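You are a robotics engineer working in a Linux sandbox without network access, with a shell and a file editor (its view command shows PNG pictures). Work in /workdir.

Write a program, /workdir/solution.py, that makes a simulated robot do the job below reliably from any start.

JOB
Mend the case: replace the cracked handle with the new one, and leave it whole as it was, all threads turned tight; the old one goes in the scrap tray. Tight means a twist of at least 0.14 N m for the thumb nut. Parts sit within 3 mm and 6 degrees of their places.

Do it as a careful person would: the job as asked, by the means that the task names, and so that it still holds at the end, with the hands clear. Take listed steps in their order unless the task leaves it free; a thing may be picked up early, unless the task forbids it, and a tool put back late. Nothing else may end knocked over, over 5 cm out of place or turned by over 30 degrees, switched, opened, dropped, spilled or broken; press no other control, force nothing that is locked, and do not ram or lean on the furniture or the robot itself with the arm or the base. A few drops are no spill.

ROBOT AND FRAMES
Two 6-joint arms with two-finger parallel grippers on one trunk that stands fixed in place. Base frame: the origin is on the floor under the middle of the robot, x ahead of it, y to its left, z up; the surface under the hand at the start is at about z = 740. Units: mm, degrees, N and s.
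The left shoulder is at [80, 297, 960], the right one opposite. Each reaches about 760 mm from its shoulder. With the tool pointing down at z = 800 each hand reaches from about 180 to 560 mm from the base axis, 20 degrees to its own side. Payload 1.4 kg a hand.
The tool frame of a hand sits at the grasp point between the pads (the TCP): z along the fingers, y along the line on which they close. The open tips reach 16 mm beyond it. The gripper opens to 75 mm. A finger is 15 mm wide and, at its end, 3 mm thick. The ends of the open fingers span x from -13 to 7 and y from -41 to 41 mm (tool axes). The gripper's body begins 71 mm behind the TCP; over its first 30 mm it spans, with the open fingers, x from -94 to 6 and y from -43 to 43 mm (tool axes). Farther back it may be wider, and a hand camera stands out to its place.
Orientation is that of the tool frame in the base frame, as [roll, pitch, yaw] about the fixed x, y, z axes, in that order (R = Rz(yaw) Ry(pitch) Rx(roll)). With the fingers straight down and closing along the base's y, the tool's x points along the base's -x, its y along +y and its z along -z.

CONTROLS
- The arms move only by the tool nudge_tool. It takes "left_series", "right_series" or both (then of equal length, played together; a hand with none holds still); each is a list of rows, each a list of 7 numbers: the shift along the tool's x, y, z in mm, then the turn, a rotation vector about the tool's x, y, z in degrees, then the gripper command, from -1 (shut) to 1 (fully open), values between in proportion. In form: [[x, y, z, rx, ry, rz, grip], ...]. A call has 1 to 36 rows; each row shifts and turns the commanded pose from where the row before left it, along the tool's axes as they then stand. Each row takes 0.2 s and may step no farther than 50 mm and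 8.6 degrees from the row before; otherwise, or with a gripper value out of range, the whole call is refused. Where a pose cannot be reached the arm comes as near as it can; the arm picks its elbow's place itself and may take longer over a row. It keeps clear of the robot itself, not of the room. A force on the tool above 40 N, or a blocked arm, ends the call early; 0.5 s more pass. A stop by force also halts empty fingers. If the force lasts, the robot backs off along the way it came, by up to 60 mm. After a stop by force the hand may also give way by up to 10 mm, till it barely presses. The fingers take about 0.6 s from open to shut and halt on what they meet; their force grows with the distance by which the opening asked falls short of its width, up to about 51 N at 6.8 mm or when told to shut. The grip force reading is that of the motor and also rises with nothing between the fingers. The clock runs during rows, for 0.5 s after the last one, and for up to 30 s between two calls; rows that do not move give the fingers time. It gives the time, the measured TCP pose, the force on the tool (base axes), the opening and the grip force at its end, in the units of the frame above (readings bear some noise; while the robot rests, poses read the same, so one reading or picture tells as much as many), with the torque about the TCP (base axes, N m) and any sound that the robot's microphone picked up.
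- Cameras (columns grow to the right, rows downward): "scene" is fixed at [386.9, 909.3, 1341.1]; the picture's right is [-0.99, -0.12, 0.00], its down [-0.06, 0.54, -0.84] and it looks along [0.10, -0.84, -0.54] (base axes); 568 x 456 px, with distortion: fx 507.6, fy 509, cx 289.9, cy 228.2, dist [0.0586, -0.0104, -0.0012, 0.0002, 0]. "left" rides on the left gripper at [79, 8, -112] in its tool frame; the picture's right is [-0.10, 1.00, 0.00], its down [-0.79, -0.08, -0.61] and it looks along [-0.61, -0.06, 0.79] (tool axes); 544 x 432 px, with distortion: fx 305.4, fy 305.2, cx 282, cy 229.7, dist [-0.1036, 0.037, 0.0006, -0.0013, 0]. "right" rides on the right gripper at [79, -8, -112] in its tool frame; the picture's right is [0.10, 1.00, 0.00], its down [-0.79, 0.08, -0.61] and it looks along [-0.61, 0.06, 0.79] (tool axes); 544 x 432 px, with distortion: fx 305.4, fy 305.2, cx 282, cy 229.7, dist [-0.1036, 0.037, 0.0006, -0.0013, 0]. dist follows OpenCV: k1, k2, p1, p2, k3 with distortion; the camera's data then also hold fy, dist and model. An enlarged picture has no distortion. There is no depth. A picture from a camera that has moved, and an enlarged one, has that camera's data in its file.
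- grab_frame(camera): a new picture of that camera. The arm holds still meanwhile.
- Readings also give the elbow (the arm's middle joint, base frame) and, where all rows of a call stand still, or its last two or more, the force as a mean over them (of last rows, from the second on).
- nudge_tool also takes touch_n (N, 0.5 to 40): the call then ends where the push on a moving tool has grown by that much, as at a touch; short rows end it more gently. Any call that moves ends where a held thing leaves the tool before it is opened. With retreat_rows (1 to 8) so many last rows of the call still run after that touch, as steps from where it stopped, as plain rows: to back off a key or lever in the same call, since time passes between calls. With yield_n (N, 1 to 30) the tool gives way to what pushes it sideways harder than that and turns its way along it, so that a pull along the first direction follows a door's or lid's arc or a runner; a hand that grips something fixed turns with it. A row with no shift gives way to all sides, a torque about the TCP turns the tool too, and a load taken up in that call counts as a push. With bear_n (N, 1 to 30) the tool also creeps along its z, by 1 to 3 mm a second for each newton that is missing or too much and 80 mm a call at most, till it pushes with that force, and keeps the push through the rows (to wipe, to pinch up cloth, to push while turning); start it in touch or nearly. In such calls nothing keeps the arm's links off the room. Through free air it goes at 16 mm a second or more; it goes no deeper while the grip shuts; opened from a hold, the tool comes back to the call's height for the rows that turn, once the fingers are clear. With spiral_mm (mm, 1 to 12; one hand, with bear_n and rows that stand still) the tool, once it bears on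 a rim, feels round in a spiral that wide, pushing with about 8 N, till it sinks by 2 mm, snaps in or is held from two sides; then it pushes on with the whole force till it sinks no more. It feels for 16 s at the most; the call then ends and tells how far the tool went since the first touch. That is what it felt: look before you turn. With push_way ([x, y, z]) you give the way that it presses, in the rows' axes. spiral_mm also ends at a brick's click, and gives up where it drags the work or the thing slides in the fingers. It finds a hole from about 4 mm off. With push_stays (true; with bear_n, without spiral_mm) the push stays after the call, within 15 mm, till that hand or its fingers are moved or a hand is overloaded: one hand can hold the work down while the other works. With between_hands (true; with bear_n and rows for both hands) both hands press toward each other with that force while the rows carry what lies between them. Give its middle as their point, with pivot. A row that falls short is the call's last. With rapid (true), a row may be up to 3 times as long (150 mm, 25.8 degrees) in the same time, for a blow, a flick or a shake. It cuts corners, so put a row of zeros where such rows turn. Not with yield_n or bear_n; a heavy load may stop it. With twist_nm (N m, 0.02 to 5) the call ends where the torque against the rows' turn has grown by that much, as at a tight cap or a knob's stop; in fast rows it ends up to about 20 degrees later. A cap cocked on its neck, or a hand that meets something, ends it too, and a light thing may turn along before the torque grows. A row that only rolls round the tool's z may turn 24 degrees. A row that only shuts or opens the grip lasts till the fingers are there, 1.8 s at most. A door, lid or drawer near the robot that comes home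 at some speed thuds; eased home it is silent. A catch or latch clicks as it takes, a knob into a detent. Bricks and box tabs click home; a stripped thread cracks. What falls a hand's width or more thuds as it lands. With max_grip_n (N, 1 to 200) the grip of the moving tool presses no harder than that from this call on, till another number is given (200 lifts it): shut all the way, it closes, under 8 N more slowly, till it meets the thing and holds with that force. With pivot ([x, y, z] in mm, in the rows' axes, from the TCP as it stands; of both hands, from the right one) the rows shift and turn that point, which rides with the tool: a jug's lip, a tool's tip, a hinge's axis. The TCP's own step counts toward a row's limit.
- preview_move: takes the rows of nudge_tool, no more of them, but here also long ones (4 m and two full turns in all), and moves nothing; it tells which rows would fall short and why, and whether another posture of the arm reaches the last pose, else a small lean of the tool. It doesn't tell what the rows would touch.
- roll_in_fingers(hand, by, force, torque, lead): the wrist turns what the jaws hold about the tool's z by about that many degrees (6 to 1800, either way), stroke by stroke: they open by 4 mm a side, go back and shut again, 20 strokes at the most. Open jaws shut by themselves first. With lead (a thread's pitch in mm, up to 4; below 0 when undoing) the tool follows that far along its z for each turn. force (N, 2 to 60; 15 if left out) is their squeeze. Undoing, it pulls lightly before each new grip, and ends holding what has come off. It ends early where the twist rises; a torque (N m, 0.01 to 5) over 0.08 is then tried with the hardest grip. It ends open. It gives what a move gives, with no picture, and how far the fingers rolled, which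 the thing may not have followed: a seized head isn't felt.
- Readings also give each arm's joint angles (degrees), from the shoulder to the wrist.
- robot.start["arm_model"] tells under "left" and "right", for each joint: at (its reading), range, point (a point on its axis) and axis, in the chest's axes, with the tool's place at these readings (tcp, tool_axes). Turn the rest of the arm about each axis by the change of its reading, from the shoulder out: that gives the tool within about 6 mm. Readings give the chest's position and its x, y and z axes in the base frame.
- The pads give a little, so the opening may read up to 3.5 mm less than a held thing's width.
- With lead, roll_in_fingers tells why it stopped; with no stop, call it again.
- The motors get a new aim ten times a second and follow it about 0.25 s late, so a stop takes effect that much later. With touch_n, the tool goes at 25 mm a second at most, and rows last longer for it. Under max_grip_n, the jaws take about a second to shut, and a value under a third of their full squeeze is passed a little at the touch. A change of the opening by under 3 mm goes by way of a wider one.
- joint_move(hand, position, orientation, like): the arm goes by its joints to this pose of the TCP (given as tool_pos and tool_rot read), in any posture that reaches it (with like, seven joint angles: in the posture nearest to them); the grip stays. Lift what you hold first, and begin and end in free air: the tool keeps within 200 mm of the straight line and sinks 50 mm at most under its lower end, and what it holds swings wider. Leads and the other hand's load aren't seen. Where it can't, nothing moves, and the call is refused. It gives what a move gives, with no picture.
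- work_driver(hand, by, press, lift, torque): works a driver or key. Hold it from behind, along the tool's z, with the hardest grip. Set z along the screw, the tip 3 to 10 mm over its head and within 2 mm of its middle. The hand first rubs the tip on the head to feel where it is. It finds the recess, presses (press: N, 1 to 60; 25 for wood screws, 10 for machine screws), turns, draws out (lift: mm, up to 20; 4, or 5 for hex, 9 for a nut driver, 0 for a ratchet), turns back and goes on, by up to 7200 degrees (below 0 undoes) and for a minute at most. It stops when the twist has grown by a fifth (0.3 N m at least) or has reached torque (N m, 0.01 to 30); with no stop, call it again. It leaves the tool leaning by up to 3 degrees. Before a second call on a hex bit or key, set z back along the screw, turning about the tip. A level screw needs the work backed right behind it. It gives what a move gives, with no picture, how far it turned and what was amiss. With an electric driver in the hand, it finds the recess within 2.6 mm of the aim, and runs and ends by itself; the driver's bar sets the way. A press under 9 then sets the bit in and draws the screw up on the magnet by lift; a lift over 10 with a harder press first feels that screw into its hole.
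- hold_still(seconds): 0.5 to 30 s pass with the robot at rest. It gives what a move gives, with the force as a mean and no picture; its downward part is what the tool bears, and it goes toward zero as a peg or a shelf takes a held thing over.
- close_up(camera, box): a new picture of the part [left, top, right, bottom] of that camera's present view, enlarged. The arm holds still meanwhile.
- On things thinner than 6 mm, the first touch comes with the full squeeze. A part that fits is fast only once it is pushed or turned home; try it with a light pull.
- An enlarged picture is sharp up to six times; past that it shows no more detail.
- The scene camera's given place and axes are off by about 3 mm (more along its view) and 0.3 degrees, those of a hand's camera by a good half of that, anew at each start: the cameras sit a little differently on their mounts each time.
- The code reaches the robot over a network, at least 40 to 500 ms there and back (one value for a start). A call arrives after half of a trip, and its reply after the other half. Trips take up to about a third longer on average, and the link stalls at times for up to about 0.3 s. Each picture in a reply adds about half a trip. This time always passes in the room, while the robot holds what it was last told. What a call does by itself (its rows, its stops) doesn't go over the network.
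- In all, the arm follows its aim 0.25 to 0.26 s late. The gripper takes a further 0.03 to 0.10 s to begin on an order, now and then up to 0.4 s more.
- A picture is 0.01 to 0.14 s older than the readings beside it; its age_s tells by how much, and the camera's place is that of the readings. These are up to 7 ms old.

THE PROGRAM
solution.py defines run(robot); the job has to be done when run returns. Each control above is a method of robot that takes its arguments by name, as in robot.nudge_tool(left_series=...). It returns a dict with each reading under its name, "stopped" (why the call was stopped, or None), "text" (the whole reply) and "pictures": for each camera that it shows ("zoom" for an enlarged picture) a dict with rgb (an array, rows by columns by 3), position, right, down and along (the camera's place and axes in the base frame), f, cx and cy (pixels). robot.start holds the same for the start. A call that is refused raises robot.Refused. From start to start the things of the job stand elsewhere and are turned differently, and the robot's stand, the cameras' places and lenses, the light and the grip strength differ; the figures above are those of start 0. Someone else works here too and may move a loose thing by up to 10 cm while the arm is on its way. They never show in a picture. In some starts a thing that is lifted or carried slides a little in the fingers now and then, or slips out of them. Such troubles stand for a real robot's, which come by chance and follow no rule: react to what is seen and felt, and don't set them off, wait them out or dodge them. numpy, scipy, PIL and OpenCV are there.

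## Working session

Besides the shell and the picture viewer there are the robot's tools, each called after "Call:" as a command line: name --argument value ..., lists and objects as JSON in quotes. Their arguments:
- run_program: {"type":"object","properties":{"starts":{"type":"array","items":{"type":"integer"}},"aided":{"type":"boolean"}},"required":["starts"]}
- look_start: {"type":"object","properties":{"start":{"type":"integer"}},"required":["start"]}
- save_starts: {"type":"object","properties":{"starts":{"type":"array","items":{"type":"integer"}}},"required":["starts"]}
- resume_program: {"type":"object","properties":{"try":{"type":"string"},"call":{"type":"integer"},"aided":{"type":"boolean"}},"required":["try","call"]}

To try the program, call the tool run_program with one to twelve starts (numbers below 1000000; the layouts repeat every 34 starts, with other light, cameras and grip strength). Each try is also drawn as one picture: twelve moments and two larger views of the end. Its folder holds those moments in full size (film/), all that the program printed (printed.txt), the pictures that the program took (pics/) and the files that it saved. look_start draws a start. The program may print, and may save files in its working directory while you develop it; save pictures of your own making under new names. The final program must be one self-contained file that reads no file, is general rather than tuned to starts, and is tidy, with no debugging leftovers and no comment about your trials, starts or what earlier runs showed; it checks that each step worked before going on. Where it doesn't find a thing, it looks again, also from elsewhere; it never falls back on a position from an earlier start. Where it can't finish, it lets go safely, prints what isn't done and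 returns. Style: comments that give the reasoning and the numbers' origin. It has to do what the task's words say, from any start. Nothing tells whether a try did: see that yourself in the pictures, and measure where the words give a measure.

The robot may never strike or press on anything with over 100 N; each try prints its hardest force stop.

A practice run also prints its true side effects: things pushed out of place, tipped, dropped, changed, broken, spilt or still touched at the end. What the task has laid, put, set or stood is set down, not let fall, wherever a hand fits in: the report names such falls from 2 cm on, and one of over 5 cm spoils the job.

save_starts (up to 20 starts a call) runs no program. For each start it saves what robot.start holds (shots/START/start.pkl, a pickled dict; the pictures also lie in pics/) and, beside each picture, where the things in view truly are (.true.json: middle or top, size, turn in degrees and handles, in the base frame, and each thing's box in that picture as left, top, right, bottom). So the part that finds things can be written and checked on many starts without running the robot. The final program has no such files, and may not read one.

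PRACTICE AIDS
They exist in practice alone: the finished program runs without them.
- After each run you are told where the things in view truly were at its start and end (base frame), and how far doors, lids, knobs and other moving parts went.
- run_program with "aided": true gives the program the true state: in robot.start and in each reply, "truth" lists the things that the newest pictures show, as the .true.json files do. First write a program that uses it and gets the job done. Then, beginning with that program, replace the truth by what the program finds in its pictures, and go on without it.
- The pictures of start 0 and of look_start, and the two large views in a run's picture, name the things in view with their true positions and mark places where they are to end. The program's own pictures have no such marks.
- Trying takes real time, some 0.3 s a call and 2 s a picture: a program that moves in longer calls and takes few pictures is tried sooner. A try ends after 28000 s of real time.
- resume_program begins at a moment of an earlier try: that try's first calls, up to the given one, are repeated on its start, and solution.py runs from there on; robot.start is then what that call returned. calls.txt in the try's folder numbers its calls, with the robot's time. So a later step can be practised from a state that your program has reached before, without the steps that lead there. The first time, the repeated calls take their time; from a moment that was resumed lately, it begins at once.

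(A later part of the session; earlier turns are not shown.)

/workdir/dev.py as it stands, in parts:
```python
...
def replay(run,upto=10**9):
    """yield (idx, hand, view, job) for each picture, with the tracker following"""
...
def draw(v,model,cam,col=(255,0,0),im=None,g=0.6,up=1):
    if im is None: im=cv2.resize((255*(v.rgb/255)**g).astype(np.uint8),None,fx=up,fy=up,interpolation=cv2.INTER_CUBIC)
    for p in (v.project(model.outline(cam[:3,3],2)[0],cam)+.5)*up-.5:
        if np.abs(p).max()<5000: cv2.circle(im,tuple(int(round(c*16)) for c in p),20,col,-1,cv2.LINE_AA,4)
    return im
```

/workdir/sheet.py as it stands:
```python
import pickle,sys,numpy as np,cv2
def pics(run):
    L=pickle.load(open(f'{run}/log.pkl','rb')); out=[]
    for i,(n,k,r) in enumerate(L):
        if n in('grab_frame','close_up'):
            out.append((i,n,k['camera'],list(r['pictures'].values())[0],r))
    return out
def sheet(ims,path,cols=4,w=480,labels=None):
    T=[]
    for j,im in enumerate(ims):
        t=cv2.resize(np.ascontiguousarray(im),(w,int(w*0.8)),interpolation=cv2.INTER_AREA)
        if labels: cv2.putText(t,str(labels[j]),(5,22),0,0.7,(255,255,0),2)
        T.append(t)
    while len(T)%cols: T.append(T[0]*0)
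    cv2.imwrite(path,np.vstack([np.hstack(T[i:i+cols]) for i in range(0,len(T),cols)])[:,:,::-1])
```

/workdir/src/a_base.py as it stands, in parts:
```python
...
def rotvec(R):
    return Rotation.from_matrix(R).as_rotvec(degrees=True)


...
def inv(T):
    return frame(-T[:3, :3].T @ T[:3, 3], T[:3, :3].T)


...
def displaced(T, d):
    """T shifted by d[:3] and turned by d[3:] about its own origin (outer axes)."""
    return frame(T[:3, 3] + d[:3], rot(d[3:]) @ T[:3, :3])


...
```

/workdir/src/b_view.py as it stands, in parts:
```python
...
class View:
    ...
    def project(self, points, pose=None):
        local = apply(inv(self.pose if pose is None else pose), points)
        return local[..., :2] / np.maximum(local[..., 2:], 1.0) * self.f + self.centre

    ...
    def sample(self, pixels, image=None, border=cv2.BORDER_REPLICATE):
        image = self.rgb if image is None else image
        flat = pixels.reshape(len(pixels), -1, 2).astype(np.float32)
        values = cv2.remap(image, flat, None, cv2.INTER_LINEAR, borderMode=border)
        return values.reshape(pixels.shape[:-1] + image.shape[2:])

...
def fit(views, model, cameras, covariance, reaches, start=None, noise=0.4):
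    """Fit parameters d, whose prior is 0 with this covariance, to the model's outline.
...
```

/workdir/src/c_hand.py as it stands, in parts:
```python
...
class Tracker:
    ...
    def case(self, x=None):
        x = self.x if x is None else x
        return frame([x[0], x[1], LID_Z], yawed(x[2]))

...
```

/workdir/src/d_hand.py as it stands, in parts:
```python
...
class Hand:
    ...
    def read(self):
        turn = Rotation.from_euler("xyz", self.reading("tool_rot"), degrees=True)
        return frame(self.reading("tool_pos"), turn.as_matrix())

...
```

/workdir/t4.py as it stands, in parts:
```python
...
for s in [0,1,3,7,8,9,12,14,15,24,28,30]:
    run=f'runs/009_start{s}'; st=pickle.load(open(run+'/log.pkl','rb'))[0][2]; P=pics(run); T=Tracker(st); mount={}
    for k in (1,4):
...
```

View /workdir/v/a.png

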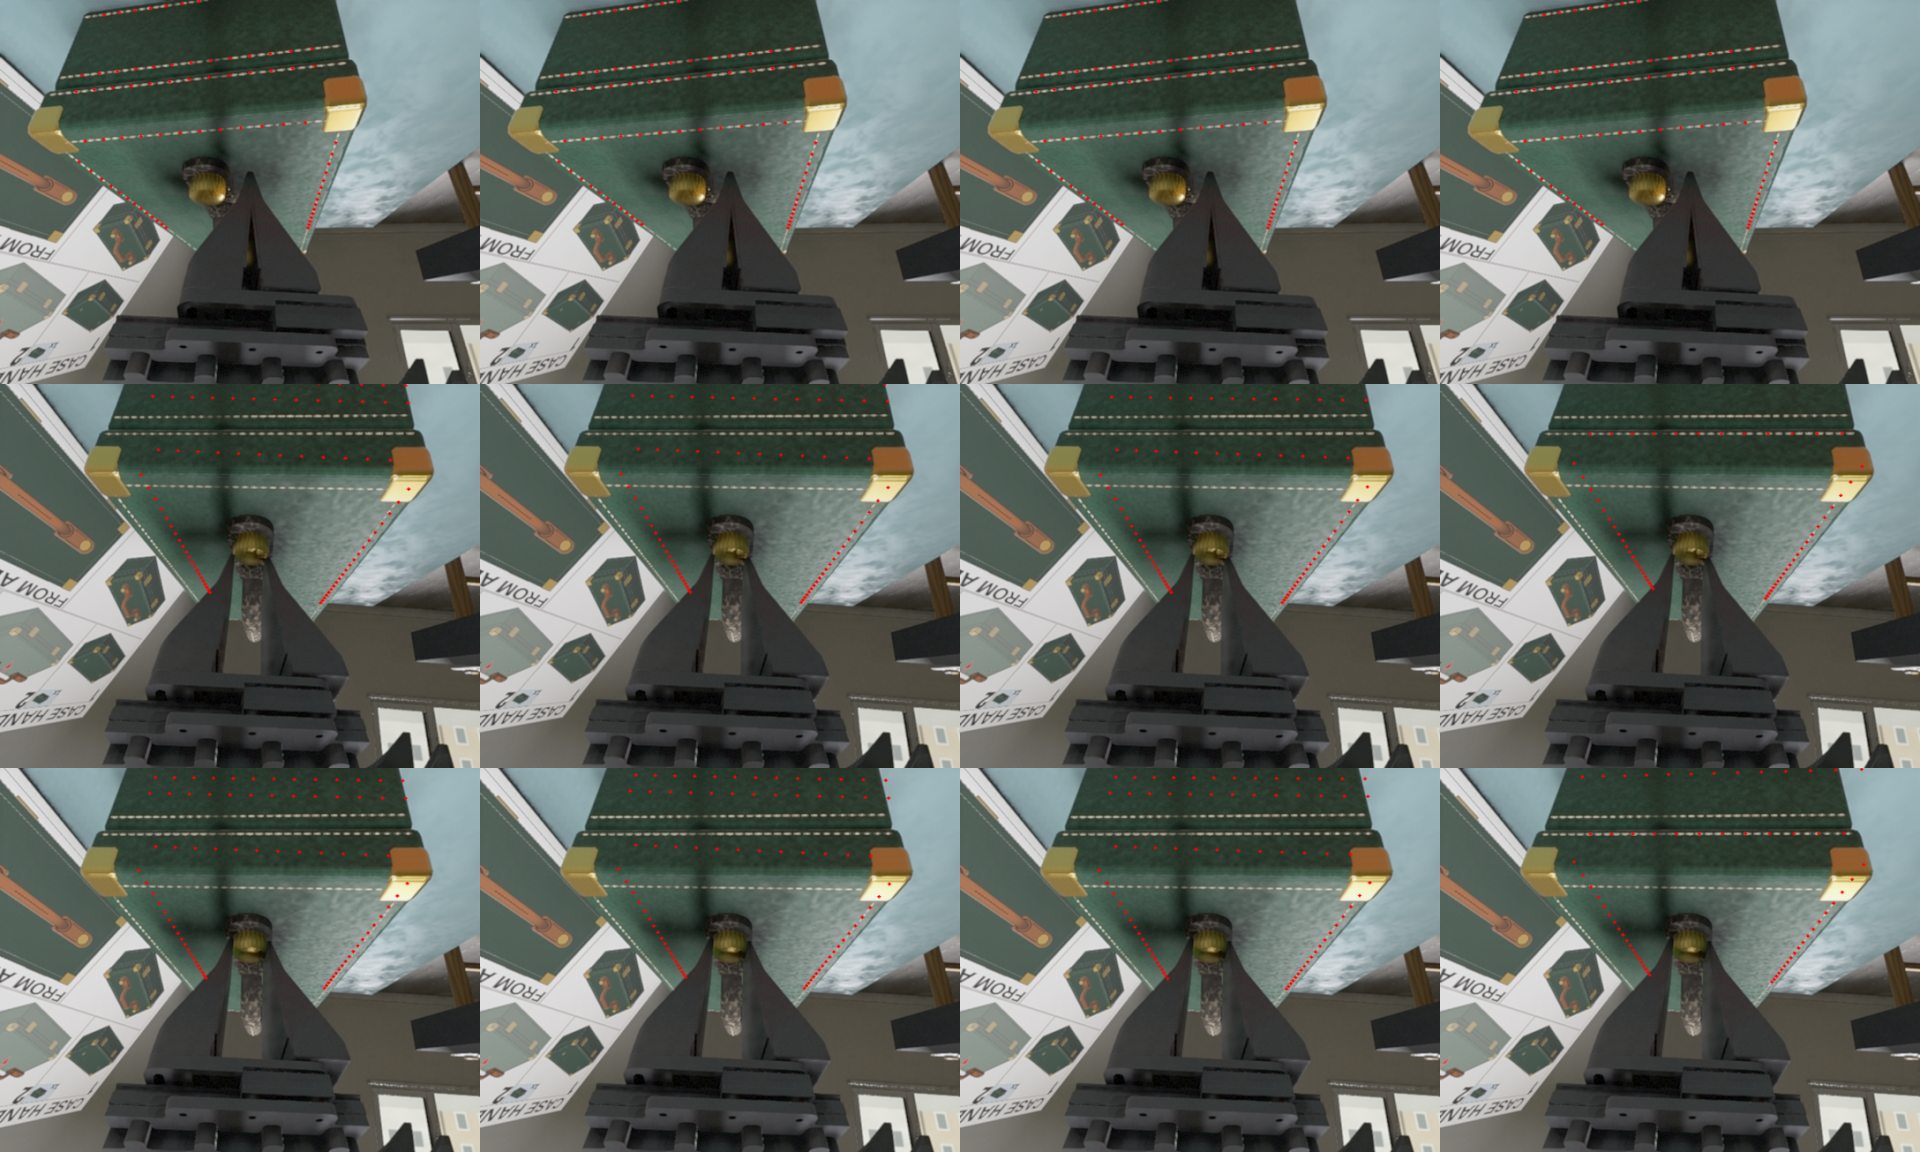

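```bash
cd /workdir && grep -v pic runs/011_start14/trace.txt | sed -n 1,62p | cut -c1-230
```

```text
#1 nudge_ r  t 1.8 [259.1, -300.9, 1000.5] [-179.9, -0.3, 179.9] F [4.8, 0.7, 1.8] M -0.07 gap 75.0 0.1  
#2 nudge_ l  t 3.5 [334.1, 69.5, 1050.6] [-179.8, 20.0, -179.8] F [-3.9, 3.9, -4.7] M -0.1 gap 74.9 0.0  
plan right 30 -16.771517321601294 83.2284826783987
#5 nudge_ l  t 7.1 [262.4, 297.1, 1000.7] [-179.4, -0.1, -179.5] F [2.2, -0.8, 0.7] M 0.03 gap 74.9 0.0  
#6 nudge_ r  t 8.9 [335.9, -69.5, 1050.4] [179.5, 20.4, 179.8] F [1.2, -0.3, -1.1] M 0.08 gap 75.0 0.0  
speed 13
#9 nudge_ r  t 12.8 [519.6, 21.6, 924.7] [179.9, 33.1, -142.9] F [-9.5, -5.8, -2.6] M -0.06 gap 34.7 0.1  
#11 nudge_ r  t 15.0 [512.0, 27.8, 898.3] [177.3, 31.7, 165.3] F [1.5, -0.1, -0.1] M 0.05 gap 34.7 0.1  
#13 nudge_ r  t 17.3 [513.4, 29.0, 889.6] [176.7, 32.2, 164.9] F [2.8, 2.9, 5.7] M -0.03 gap 34.5 0.4  
#15 nudge_ r  t 19.4 [513.7, 28.4, 889.1] [176.7, 32.9, 164.7] F [2.4, 2.9, 7.9] M 0.02 gap 34.5 1.2  
#16 nudge_ r  t 20.2 [513.0, 29.6, 887.7] [176.9, 32.7, 165.0] F [-0.7, -0.1, 8.0] M -0.04 gap 34.8 0.5  
#17 nudge_ r  t 21.1 [514.0, 28.2, 886.3] [177.0, 32.6, 164.8] F [-8.9, -7.9, 9.5] M -0.04 gap 34.8 1.1  
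#18 nudge_ r  t 22.0 [514.0, 28.6, 885.9] [177.3, 32.9, 164.9] F [-7.1, -5.6, 11.4] M -0.04 gap 34.8 1.3  
#19 nudge_ r  t 22.8 [513.9, 29.4, 885.3] [177.4, 32.8, 165.0] F [-6.2, -3.0, 14.1] M 0.0 gap 34.9 1.2  
#20 nudge_ r  t 23.6 [514.1, 29.6, 884.7] [177.1, 32.8, 164.9] F [-6.9, -3.5, 16.5] M -0.06 gap 34.9 2.2  
#21 nudge_ r {'rapid': True} t 26.8 [528.1, 32.9, 884.5] [-173.3, 34.9, -89.3] F [4.4, 2.4, 1.0] M 0.05 gap 0.2 39.1  
>> 100.0 0 0 [ 0.56 -0.13 15.23] [ 9.88 13.94  9.79] 0.2 [('th', [515.0, 200.0, 853.0], -90.0, 0), ('th', [515.0, 0.0, 853.0], -90.0, 0), ('ca', [514.0, 100.0, 796.0], -90.0, 0)]
#23 nudge_ r {'rapid': True} t 30.6 [507.8, 27.6, 876.9] [177.8, 31.2, 165.9] F [-7.9, -7.1, 0.4] M 0.1 gap 33.6 0.1  
#25 nudge_ r  t 32.4 [509.9, 26.9, 876.8] [178.3, 31.3, 165.8] F [-9.5, -8.8, 1.2] M 0.05 gap 34.4 0.6  
#26 nudge_ r  t 33.3 [510.1, 27.2, 877.1] [178.2, 31.4, 165.6] F [0.1, 1.1, 5.0] M 0.05 gap 34.4 0.6  
#27 nudge_ r  t 34.1 [511.3, 26.1, 876.7] [178.2, 31.4, 165.5] F [-6.6, -4.2, 4.7] M 0.02 gap 34.4 0.0  
#28 nudge_ r  t 35.0 [510.0, 27.1, 876.5] [178.3, 31.5, 165.6] F [-5.0, -5.4, 4.9] M 0.04 gap 34.4 0.2  
#29 nudge_ r  t 35.9 [510.6, 27.3, 877.3] [177.9, 31.8, 165.5] F [3.1, 4.4, 8.0] M 0.11 gap 34.0 0.3  
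#30 nudge_ r  t 36.7 [511.4, 26.5, 876.7] [177.9, 31.7, 165.3] F [1.7, 2.9, 8.4] M -0.02 gap 33.6 0.6  
#31 nudge_ r {'rapid': True} t 39.7 [521.4, 18.2, 881.1] [-174.2, 31.0, -90.9] F [-1.5, -1.6, 2.1] M 0.01 gap 18.3 52.0  
>> 200.0 0 0 [-5.71 -1.59  2.67] [ 2.03 -1.9   6.48] 18.3 [('th', [515.0, 201.0, 853.0], -90.0, 0), ('th', [516.0, 1.0, 853.0], 8.0, 0), ('ca', [514.0, 101.0, 796.0], -90.0, 0)]
#33 nudge_ r {'rapid': True} t 43.4 [514.0, 27.4, 877.0] [177.4, 32.0, 165.0] F [-8.4, -8.1, 0.6] M 0.07 gap 33.7 0.6  
#35 nudge_ r {'rapid': True} t 47.0 [526.2, 22.9, 886.8] [-173.0, 32.2, -89.8] F [2.2, 3.1, 3.4] M -0.13 gap 18.6 52.1  
>> 300.0 0 0 [ 0.78 -2.08  2.72] [ 7.52  3.07 12.02] 18.6 [('th', [515.0, 201.0, 853.0], -90.0, 0), ('th', [516.0, 1.0, 853.0], 98.0, 0), ('ca', [514.0, 101.0, 796.0], -90.0, 0)]
#37 nudge_ r {'rapid': True} t 50.8 [510.2, 26.4, 878.0] [177.9, 31.2, 165.6] F [3.3, 2.8, 2.6] M 0.0 gap 33.6 0.2  
#39 nudge_ r  t 51.9 [508.9, 28.1, 877.4] [177.9, 31.5, 165.7] F [1.5, 2.0, 4.8] M 0.05 gap 33.6 0.1  
#40 nudge_ r  t 52.8 [509.5, 26.6, 876.7] [177.6, 31.8, 165.2] F [-9.7, -8.4, 1.2] M 0.05 gap 33.6 0.0  
#41 nudge_ r {'rapid': True} t 55.5 [523.5, 16.2, 882.1] [-173.5, 30.9, -90.1] F [-11.3, -5.9, 0.4] M -0.07 gap 18.9 52.1  
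>> 400.0 11 0 [-1.65 -1.48  4.13] [ 4.43 -3.04  7.54] 18.9 [('th', [515.0, 201.0, 853.0], -90.0, 0), ('th', [516.0, 1.0, 854.0], -161.0, 0), ('ca', [514.0, 101.0, 796.0], -90.0, 0)]
#43 nudge_ r {'rapid': True} t 59.1 [494.6, 17.6, 876.6] [-178.9, 29.1, 168.3] F [1.5, 2.9, 4.2] M 0.17 gap 33.6 0.0  
#45 nudge_ r  t 60.4 [494.9, 17.5, 875.6] [-179.0, 29.3, 168.2] F [-8.5, -5.3, 6.2] M 0.12 gap 33.4 0.1  
#46 nudge_ r  t 61.4 [495.6, 17.5, 875.6] [-178.7, 29.9, 168.0] F [-8.2, -6.8, 6.6] M 0.17 gap 33.2 0.1  
#47 nudge_ r  t 62.7 [496.3, 17.5, 876.4] [-179.0, 30.3, 167.8] F [-2.2, 2.8, 10.8] M 0.23 gap 33.1 0.0  
#48 nudge_ r  t 63.7 [497.3, 17.3, 876.1] [-178.8, 30.4, 167.8] F [-7.5, -2.2, 11.2] M 0.18 gap 32.8 0.0  
#49 nudge_ r  t 64.7 [498.2, 17.1, 875.2] [-178.5, 30.3, 167.9] F [-16.0, -9.4, 10.0] M 0.15 gap 33.2 0.0  
#50 nudge_ r  t 65.8 [499.2, 17.6, 874.8] [-179.0, 30.6, 167.4] F [-18.1, -11.0, 13.7] M 0.29 gap 32.6 0.0  
#51 nudge_ r {'rapid': True} t 68.8 [517.8, 17.8, 874.0] [-175.1, 32.4, -91.1] F [-6.3, -2.5, -2.4] M -0.06 gap 0.2 40.4  
>> 500.0 18 58 [-17.07  -7.94   0.23] [-25.05   1.78  -6.5 ] 0.2 [('th', [523.0, 205.0, 853.0], -85.0, 0), ('th', [539.0, 5.0, 854.0], 160.0, 0), ('ca', [529.0, 105.0, 796.0], -85.0, 0)]
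#53 nudge_ r {'rapid': True} t 72.6 [516.1, 35.3, 878.3] [177.0, 30.9, 171.8] F [-9.8, -6.5, -1.4] M 0.11 gap 34.4 0.7  
#55 nudge_ r  t 73.9 [541.3, 16.9, 880.6] [177.8, 35.3, 168.5] F [6.9, 5.0, 0.9] M -0.01 gap 34.4 0.2  
#56 nudge_ r  t 74.7 [538.5, 19.5, 880.3] [177.6, 35.1, 168.5] F [3.7, 2.5, 1.0] M 0.07 gap 34.4 0.0  
#57 nudge_ r  t 75.6 [531.0, 21.4, 881.7] [177.4, 34.1, 169.1] F [7.4, 5.4, 1.0] M 0.02 gap 34.4 0.0  
#58 nudge_ r  t 76.4 [532.5, 23.3, 888.3] [176.6, 34.3, 168.9] F [-7.9, -6.9, -1.2] M -0.02 gap 34.4 0.0  
#59 nudge_ r  t 77.3 [530.3, 20.6, 880.7] [177.4, 33.7, 169.3] F [3.5, 3.0, 0.9] M -0.01 gap 34.4 0.1  
#60 nudge_ r  t 78.1 [532.5, 23.2, 888.5] [176.6, 34.3, 168.9] F [-9.4, -7.7, -2.0] M -0.01 gap 34.4 0.0  
#61 nudge_ r {'rapid': True} t 80.8 [551.8, 24.1, 906.8] [-166.5, 35.7, -82.6] F [4.5, 2.7, 4.0] M -0.1 gap 17.9 52.0  
>> 600.0 41 0 [-15.72  13.97  -3.87] [12.33  9.46 22.55] 17.9 [('th', [523.0, 205.0, 853.0], -85.0, 0), ('th', [539.0, 5.0, 854.0], -99.0, 0), ('ca', [529.0, 105.0, 796.0], -85.0, 0)]
#63 nudge_ r {'rapid': True} t 84.5 [531.3, 22.2, 879.9] [176.8, 33.9, 168.9] F [5.4, 6.0, 0.8] M 0.06 gap 33.4 0.0  
#65 nudge_ r  t 85.8 [530.8, 21.9, 881.4] [177.3, 33.8, 169.6] F [-10.1, -7.5, -2.4] M 0.03 gap 33.4 0.1  
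#66 nudge_ r  t 86.6 [530.8, 24.8, 882.9] [176.9, 34.1, 169.5] F [7.9, 7.6, -0.1] M 0.04 gap 33.4 0.1  
#67 nudge_ r {'rapid': True} t 89.3 [550.7, 25.0, 899.5] [-167.0, 35.2, -82.7] F [5.4, 3.8, 3.2] M -0.08 gap 19.0 51.6  
>> 700.0 25 0 [ 0.74 -2.29 -1.72] [11.59  8.62 16.33] 19.0 [('th', [523.0, 205.0, 853.0], -85.0, 0), ('th', [539.0, 5.0, 854.0], -1.0, 0), ('ca', [529.0, 105.0, 796.0], -85.0, 0)]
#69 nudge_ r {'rapid': True} t 92.7 [530.6, 24.4, 880.0] [176.7, 34.2, 169.3] F [-7.4, -7.1, -1.8] M 0.1 gap 33.9 0.0  
#71 nudge_ r  t 93.9 [530.2, 24.4, 883.8] [176.7, 34.2, 169.3] F [4.3, 3.9, 0.1] M 0.02 gap 33.9 0.1  
#72 nudge_ r {'rapid': True} t 96.5 [551.6, 24.3, 900.8] [-167.0, 35.1, -82.7] F [-8.3, -4.5, 1.3] M -0.14 gap 18.5 52.2  
>> 800.0 24 0 [ 1.16 -0.75 -0.92] [12.93  7.55 18.37] 18.5 [('th', [523.0, 205.0, 853.0], -85.0, 0), ('th', [539.0, 5.0, 854.0], 99.0, 0), ('ca', [529.0, 105.0, 796.0], -85.0, 0)]
#74 nudge_ r {'rapid': True} t 100.3 [530.6, 24.1, 879.9] [176.7, 34.0, 169.2] F [4.4, 4.6, 1.2] M 0.0 gap 33.7 0.1  
```

```bash
cd /workdir && cat > t2.py <<'E'
from dev import *
ims=[]
k=0
for i,h,v,j in replay('runs/011_start14',100):
    if v.seams is None: continue
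    k+=1
    T=j.tracker; cam=inv(T.case())@v.pose
    if k==10: ref=cam; print('ref',cam[:3,3],rotvec(cam[:3,:3]),h.read[:3,3]); ims.append(draw(v,T.SEAMS,cam))
    if k in (16,):
        print('prior',cam[:3,3],rotvec(cam[:3,:3]),h.read[:3,3])
        d,after,found=fit([v],T.SEAMS,lambda d:[displaced(ref,d)],np.diag([100,100,100,9,9,9.]),(30,20,8,4,2))
        c=displaced(ref,d); print(len(found),c[:3,3],rotvec(c[:3,:3]),(c@inv(h.mount))[:3,3],(cam@inv(h.mount))[:3,3]); ims.append(draw(v,T.SEAMS,c))
        print([t for t in j.readings['truth'] if 'case' in t['name'] or 'nut' in t['name']])
sheet(ims,'v/a.png',cols=2,w=800)
E
python t2.py
```

```text
ref [  -3.5  -221.92   86.22] [  2.14 150.35  96.28] [526.2  22.9 886.8]
prior [  -5.52 -224.58   98.83] [ -2.14 141.53  99.41] [551.8  24.1 906.8]
58 [ -10.39 -229.96   87.17] [  0.52 143.86  99.38] [  -0.49 -103.6    34.48] [  5.81 -97.42  48.42]
[{'name': 'thumb nut', 'centre': [523.0, 205.0, 853.0], 'size': [20.0, 20.0, 14.0], 'yaw': -85.0, 'tilt': 0, 'foot_top_z': [846.0, 860.0]}, {'name': 'thumb nut', 'centre': [539.0, 5.0, 854.0], 'size': [20.0, 20.0, 14.0], 'yaw': -99.0, 'tilt': 0, 'foot_top_z': [847.0, 861.0]}, {'name': 'case', 'centre': [529.0, 105.0, 796.0], 'size': [290.0, 163.0, 112.0], 'yaw': -85.0, 'tilt': 0, 'foot_top_z': [740.0, 852.0]}]
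```

View /workdir/v/a.png

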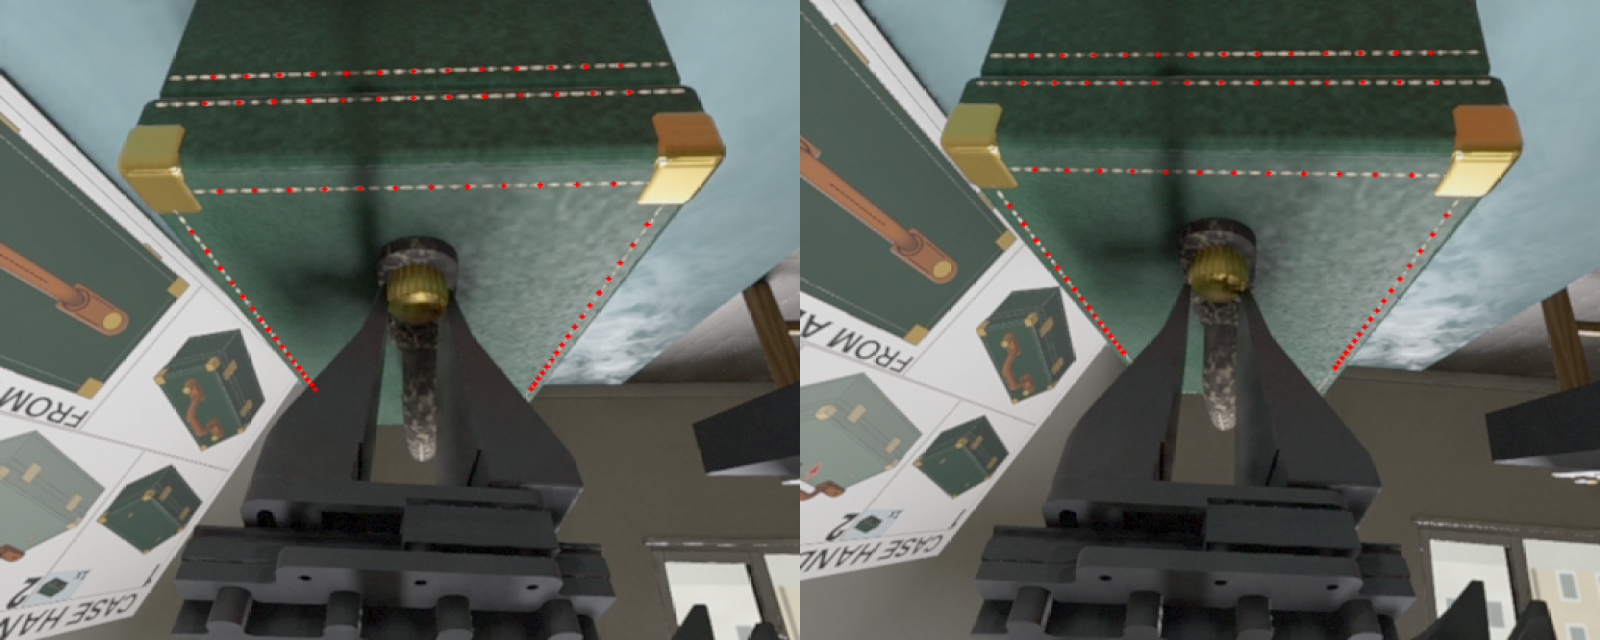

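```bash
cd /workdir && cat > t3.py <<'E'
from dev import *
ims=[];lab=[]
for s in (0,1,3,7,8,9,12,14,15,24,28,30):
    for i,h,v,j in replay(f'runs/009_start{s}'):
        if i==6: ims.append(v.rgb.astype(np.uint8)); lab.append(s); print(v.rgb.shape,end=' '); break
sheet(ims,'v/a.png',cols=4,w=480,labels=lab)
E
python t3.py; ls v | head -80
```

```text
(435, 544, 3) (435, 544, 3) (435, 544, 3) (435, 544, 3) (435, 544, 3) (435, 544, 3) (435, 544, 3) (435, 544, 3) (435, 544, 3) (435, 544, 3) (435, 544, 3) (435, 544, 3) a.png
b.png
sc0.png
sc1.png
sc2.png
```

View /workdir/v/a.png

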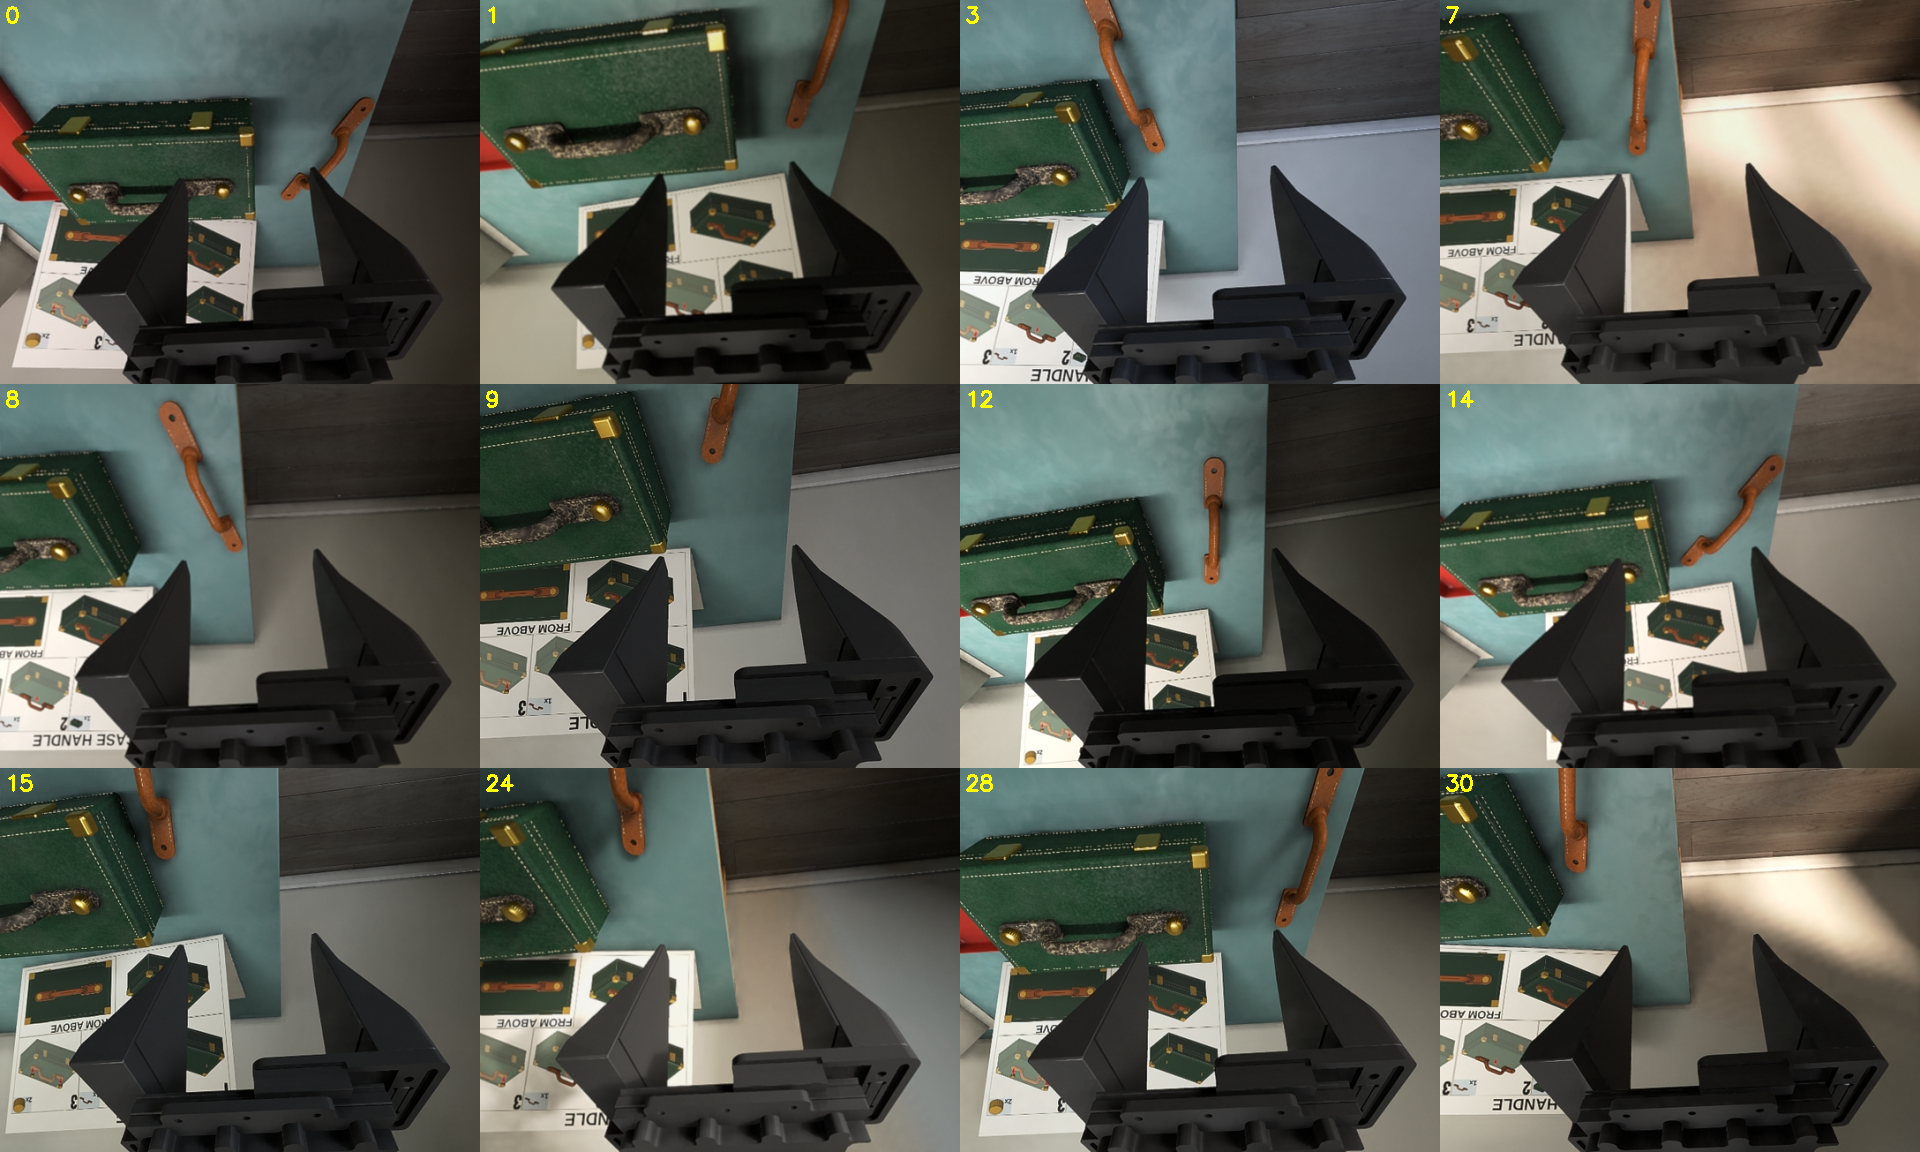

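```bash
cd /workdir && cat > t3.py <<'E'
from dev import *
out=[]
for run,want in (('011_start2',(3,4)),('011_start8',(3,4)),('011_start0',(1,))):
  k=0
  for i,h,v,j in replay('runs/'+run,14):
    if v.seams is None: continue
    k+=1
    if k in want:
        T=j.tracker; cam=inv(T.case())@v.pose; print(run,k,cam[:3,3])
        Y,Z=np.meshgrid(np.arange(-125,125,1/6),np.arange(60,-10,-1/6))
        P=np.stack([0*Y,Y,Z],-1)
        im=v.sample(v.project(P,cam)); im=(255*(im/255)**.6).astype(np.uint8).copy()
        for y in range(-120,121,10): cv2.line(im,((y+125)*6,0),((y+125)*6,420),(255,255,0) if y%50==0 else (90,90,255),1)
        for z in range(0,60,10): cv2.line(im,(0,(60-z)*6),(1500,(60-z)*6),(90,90,255),1)
        out.append(im)
cv2.imwrite('v/a.png',np.vstack(out)[:,:,::-1])
E
python t3.py
```

```text
011_start2 3 [ -84.34 -153.47  175.59]
011_start2 4 [-36.53  -6.89 151.59]
011_start8 3 [ -89.45 -142.87  175.57]
011_start8 4 [-27.06  -5.74 148.21]
011_start0 1 [-294.14  -77.81  284.77]
```

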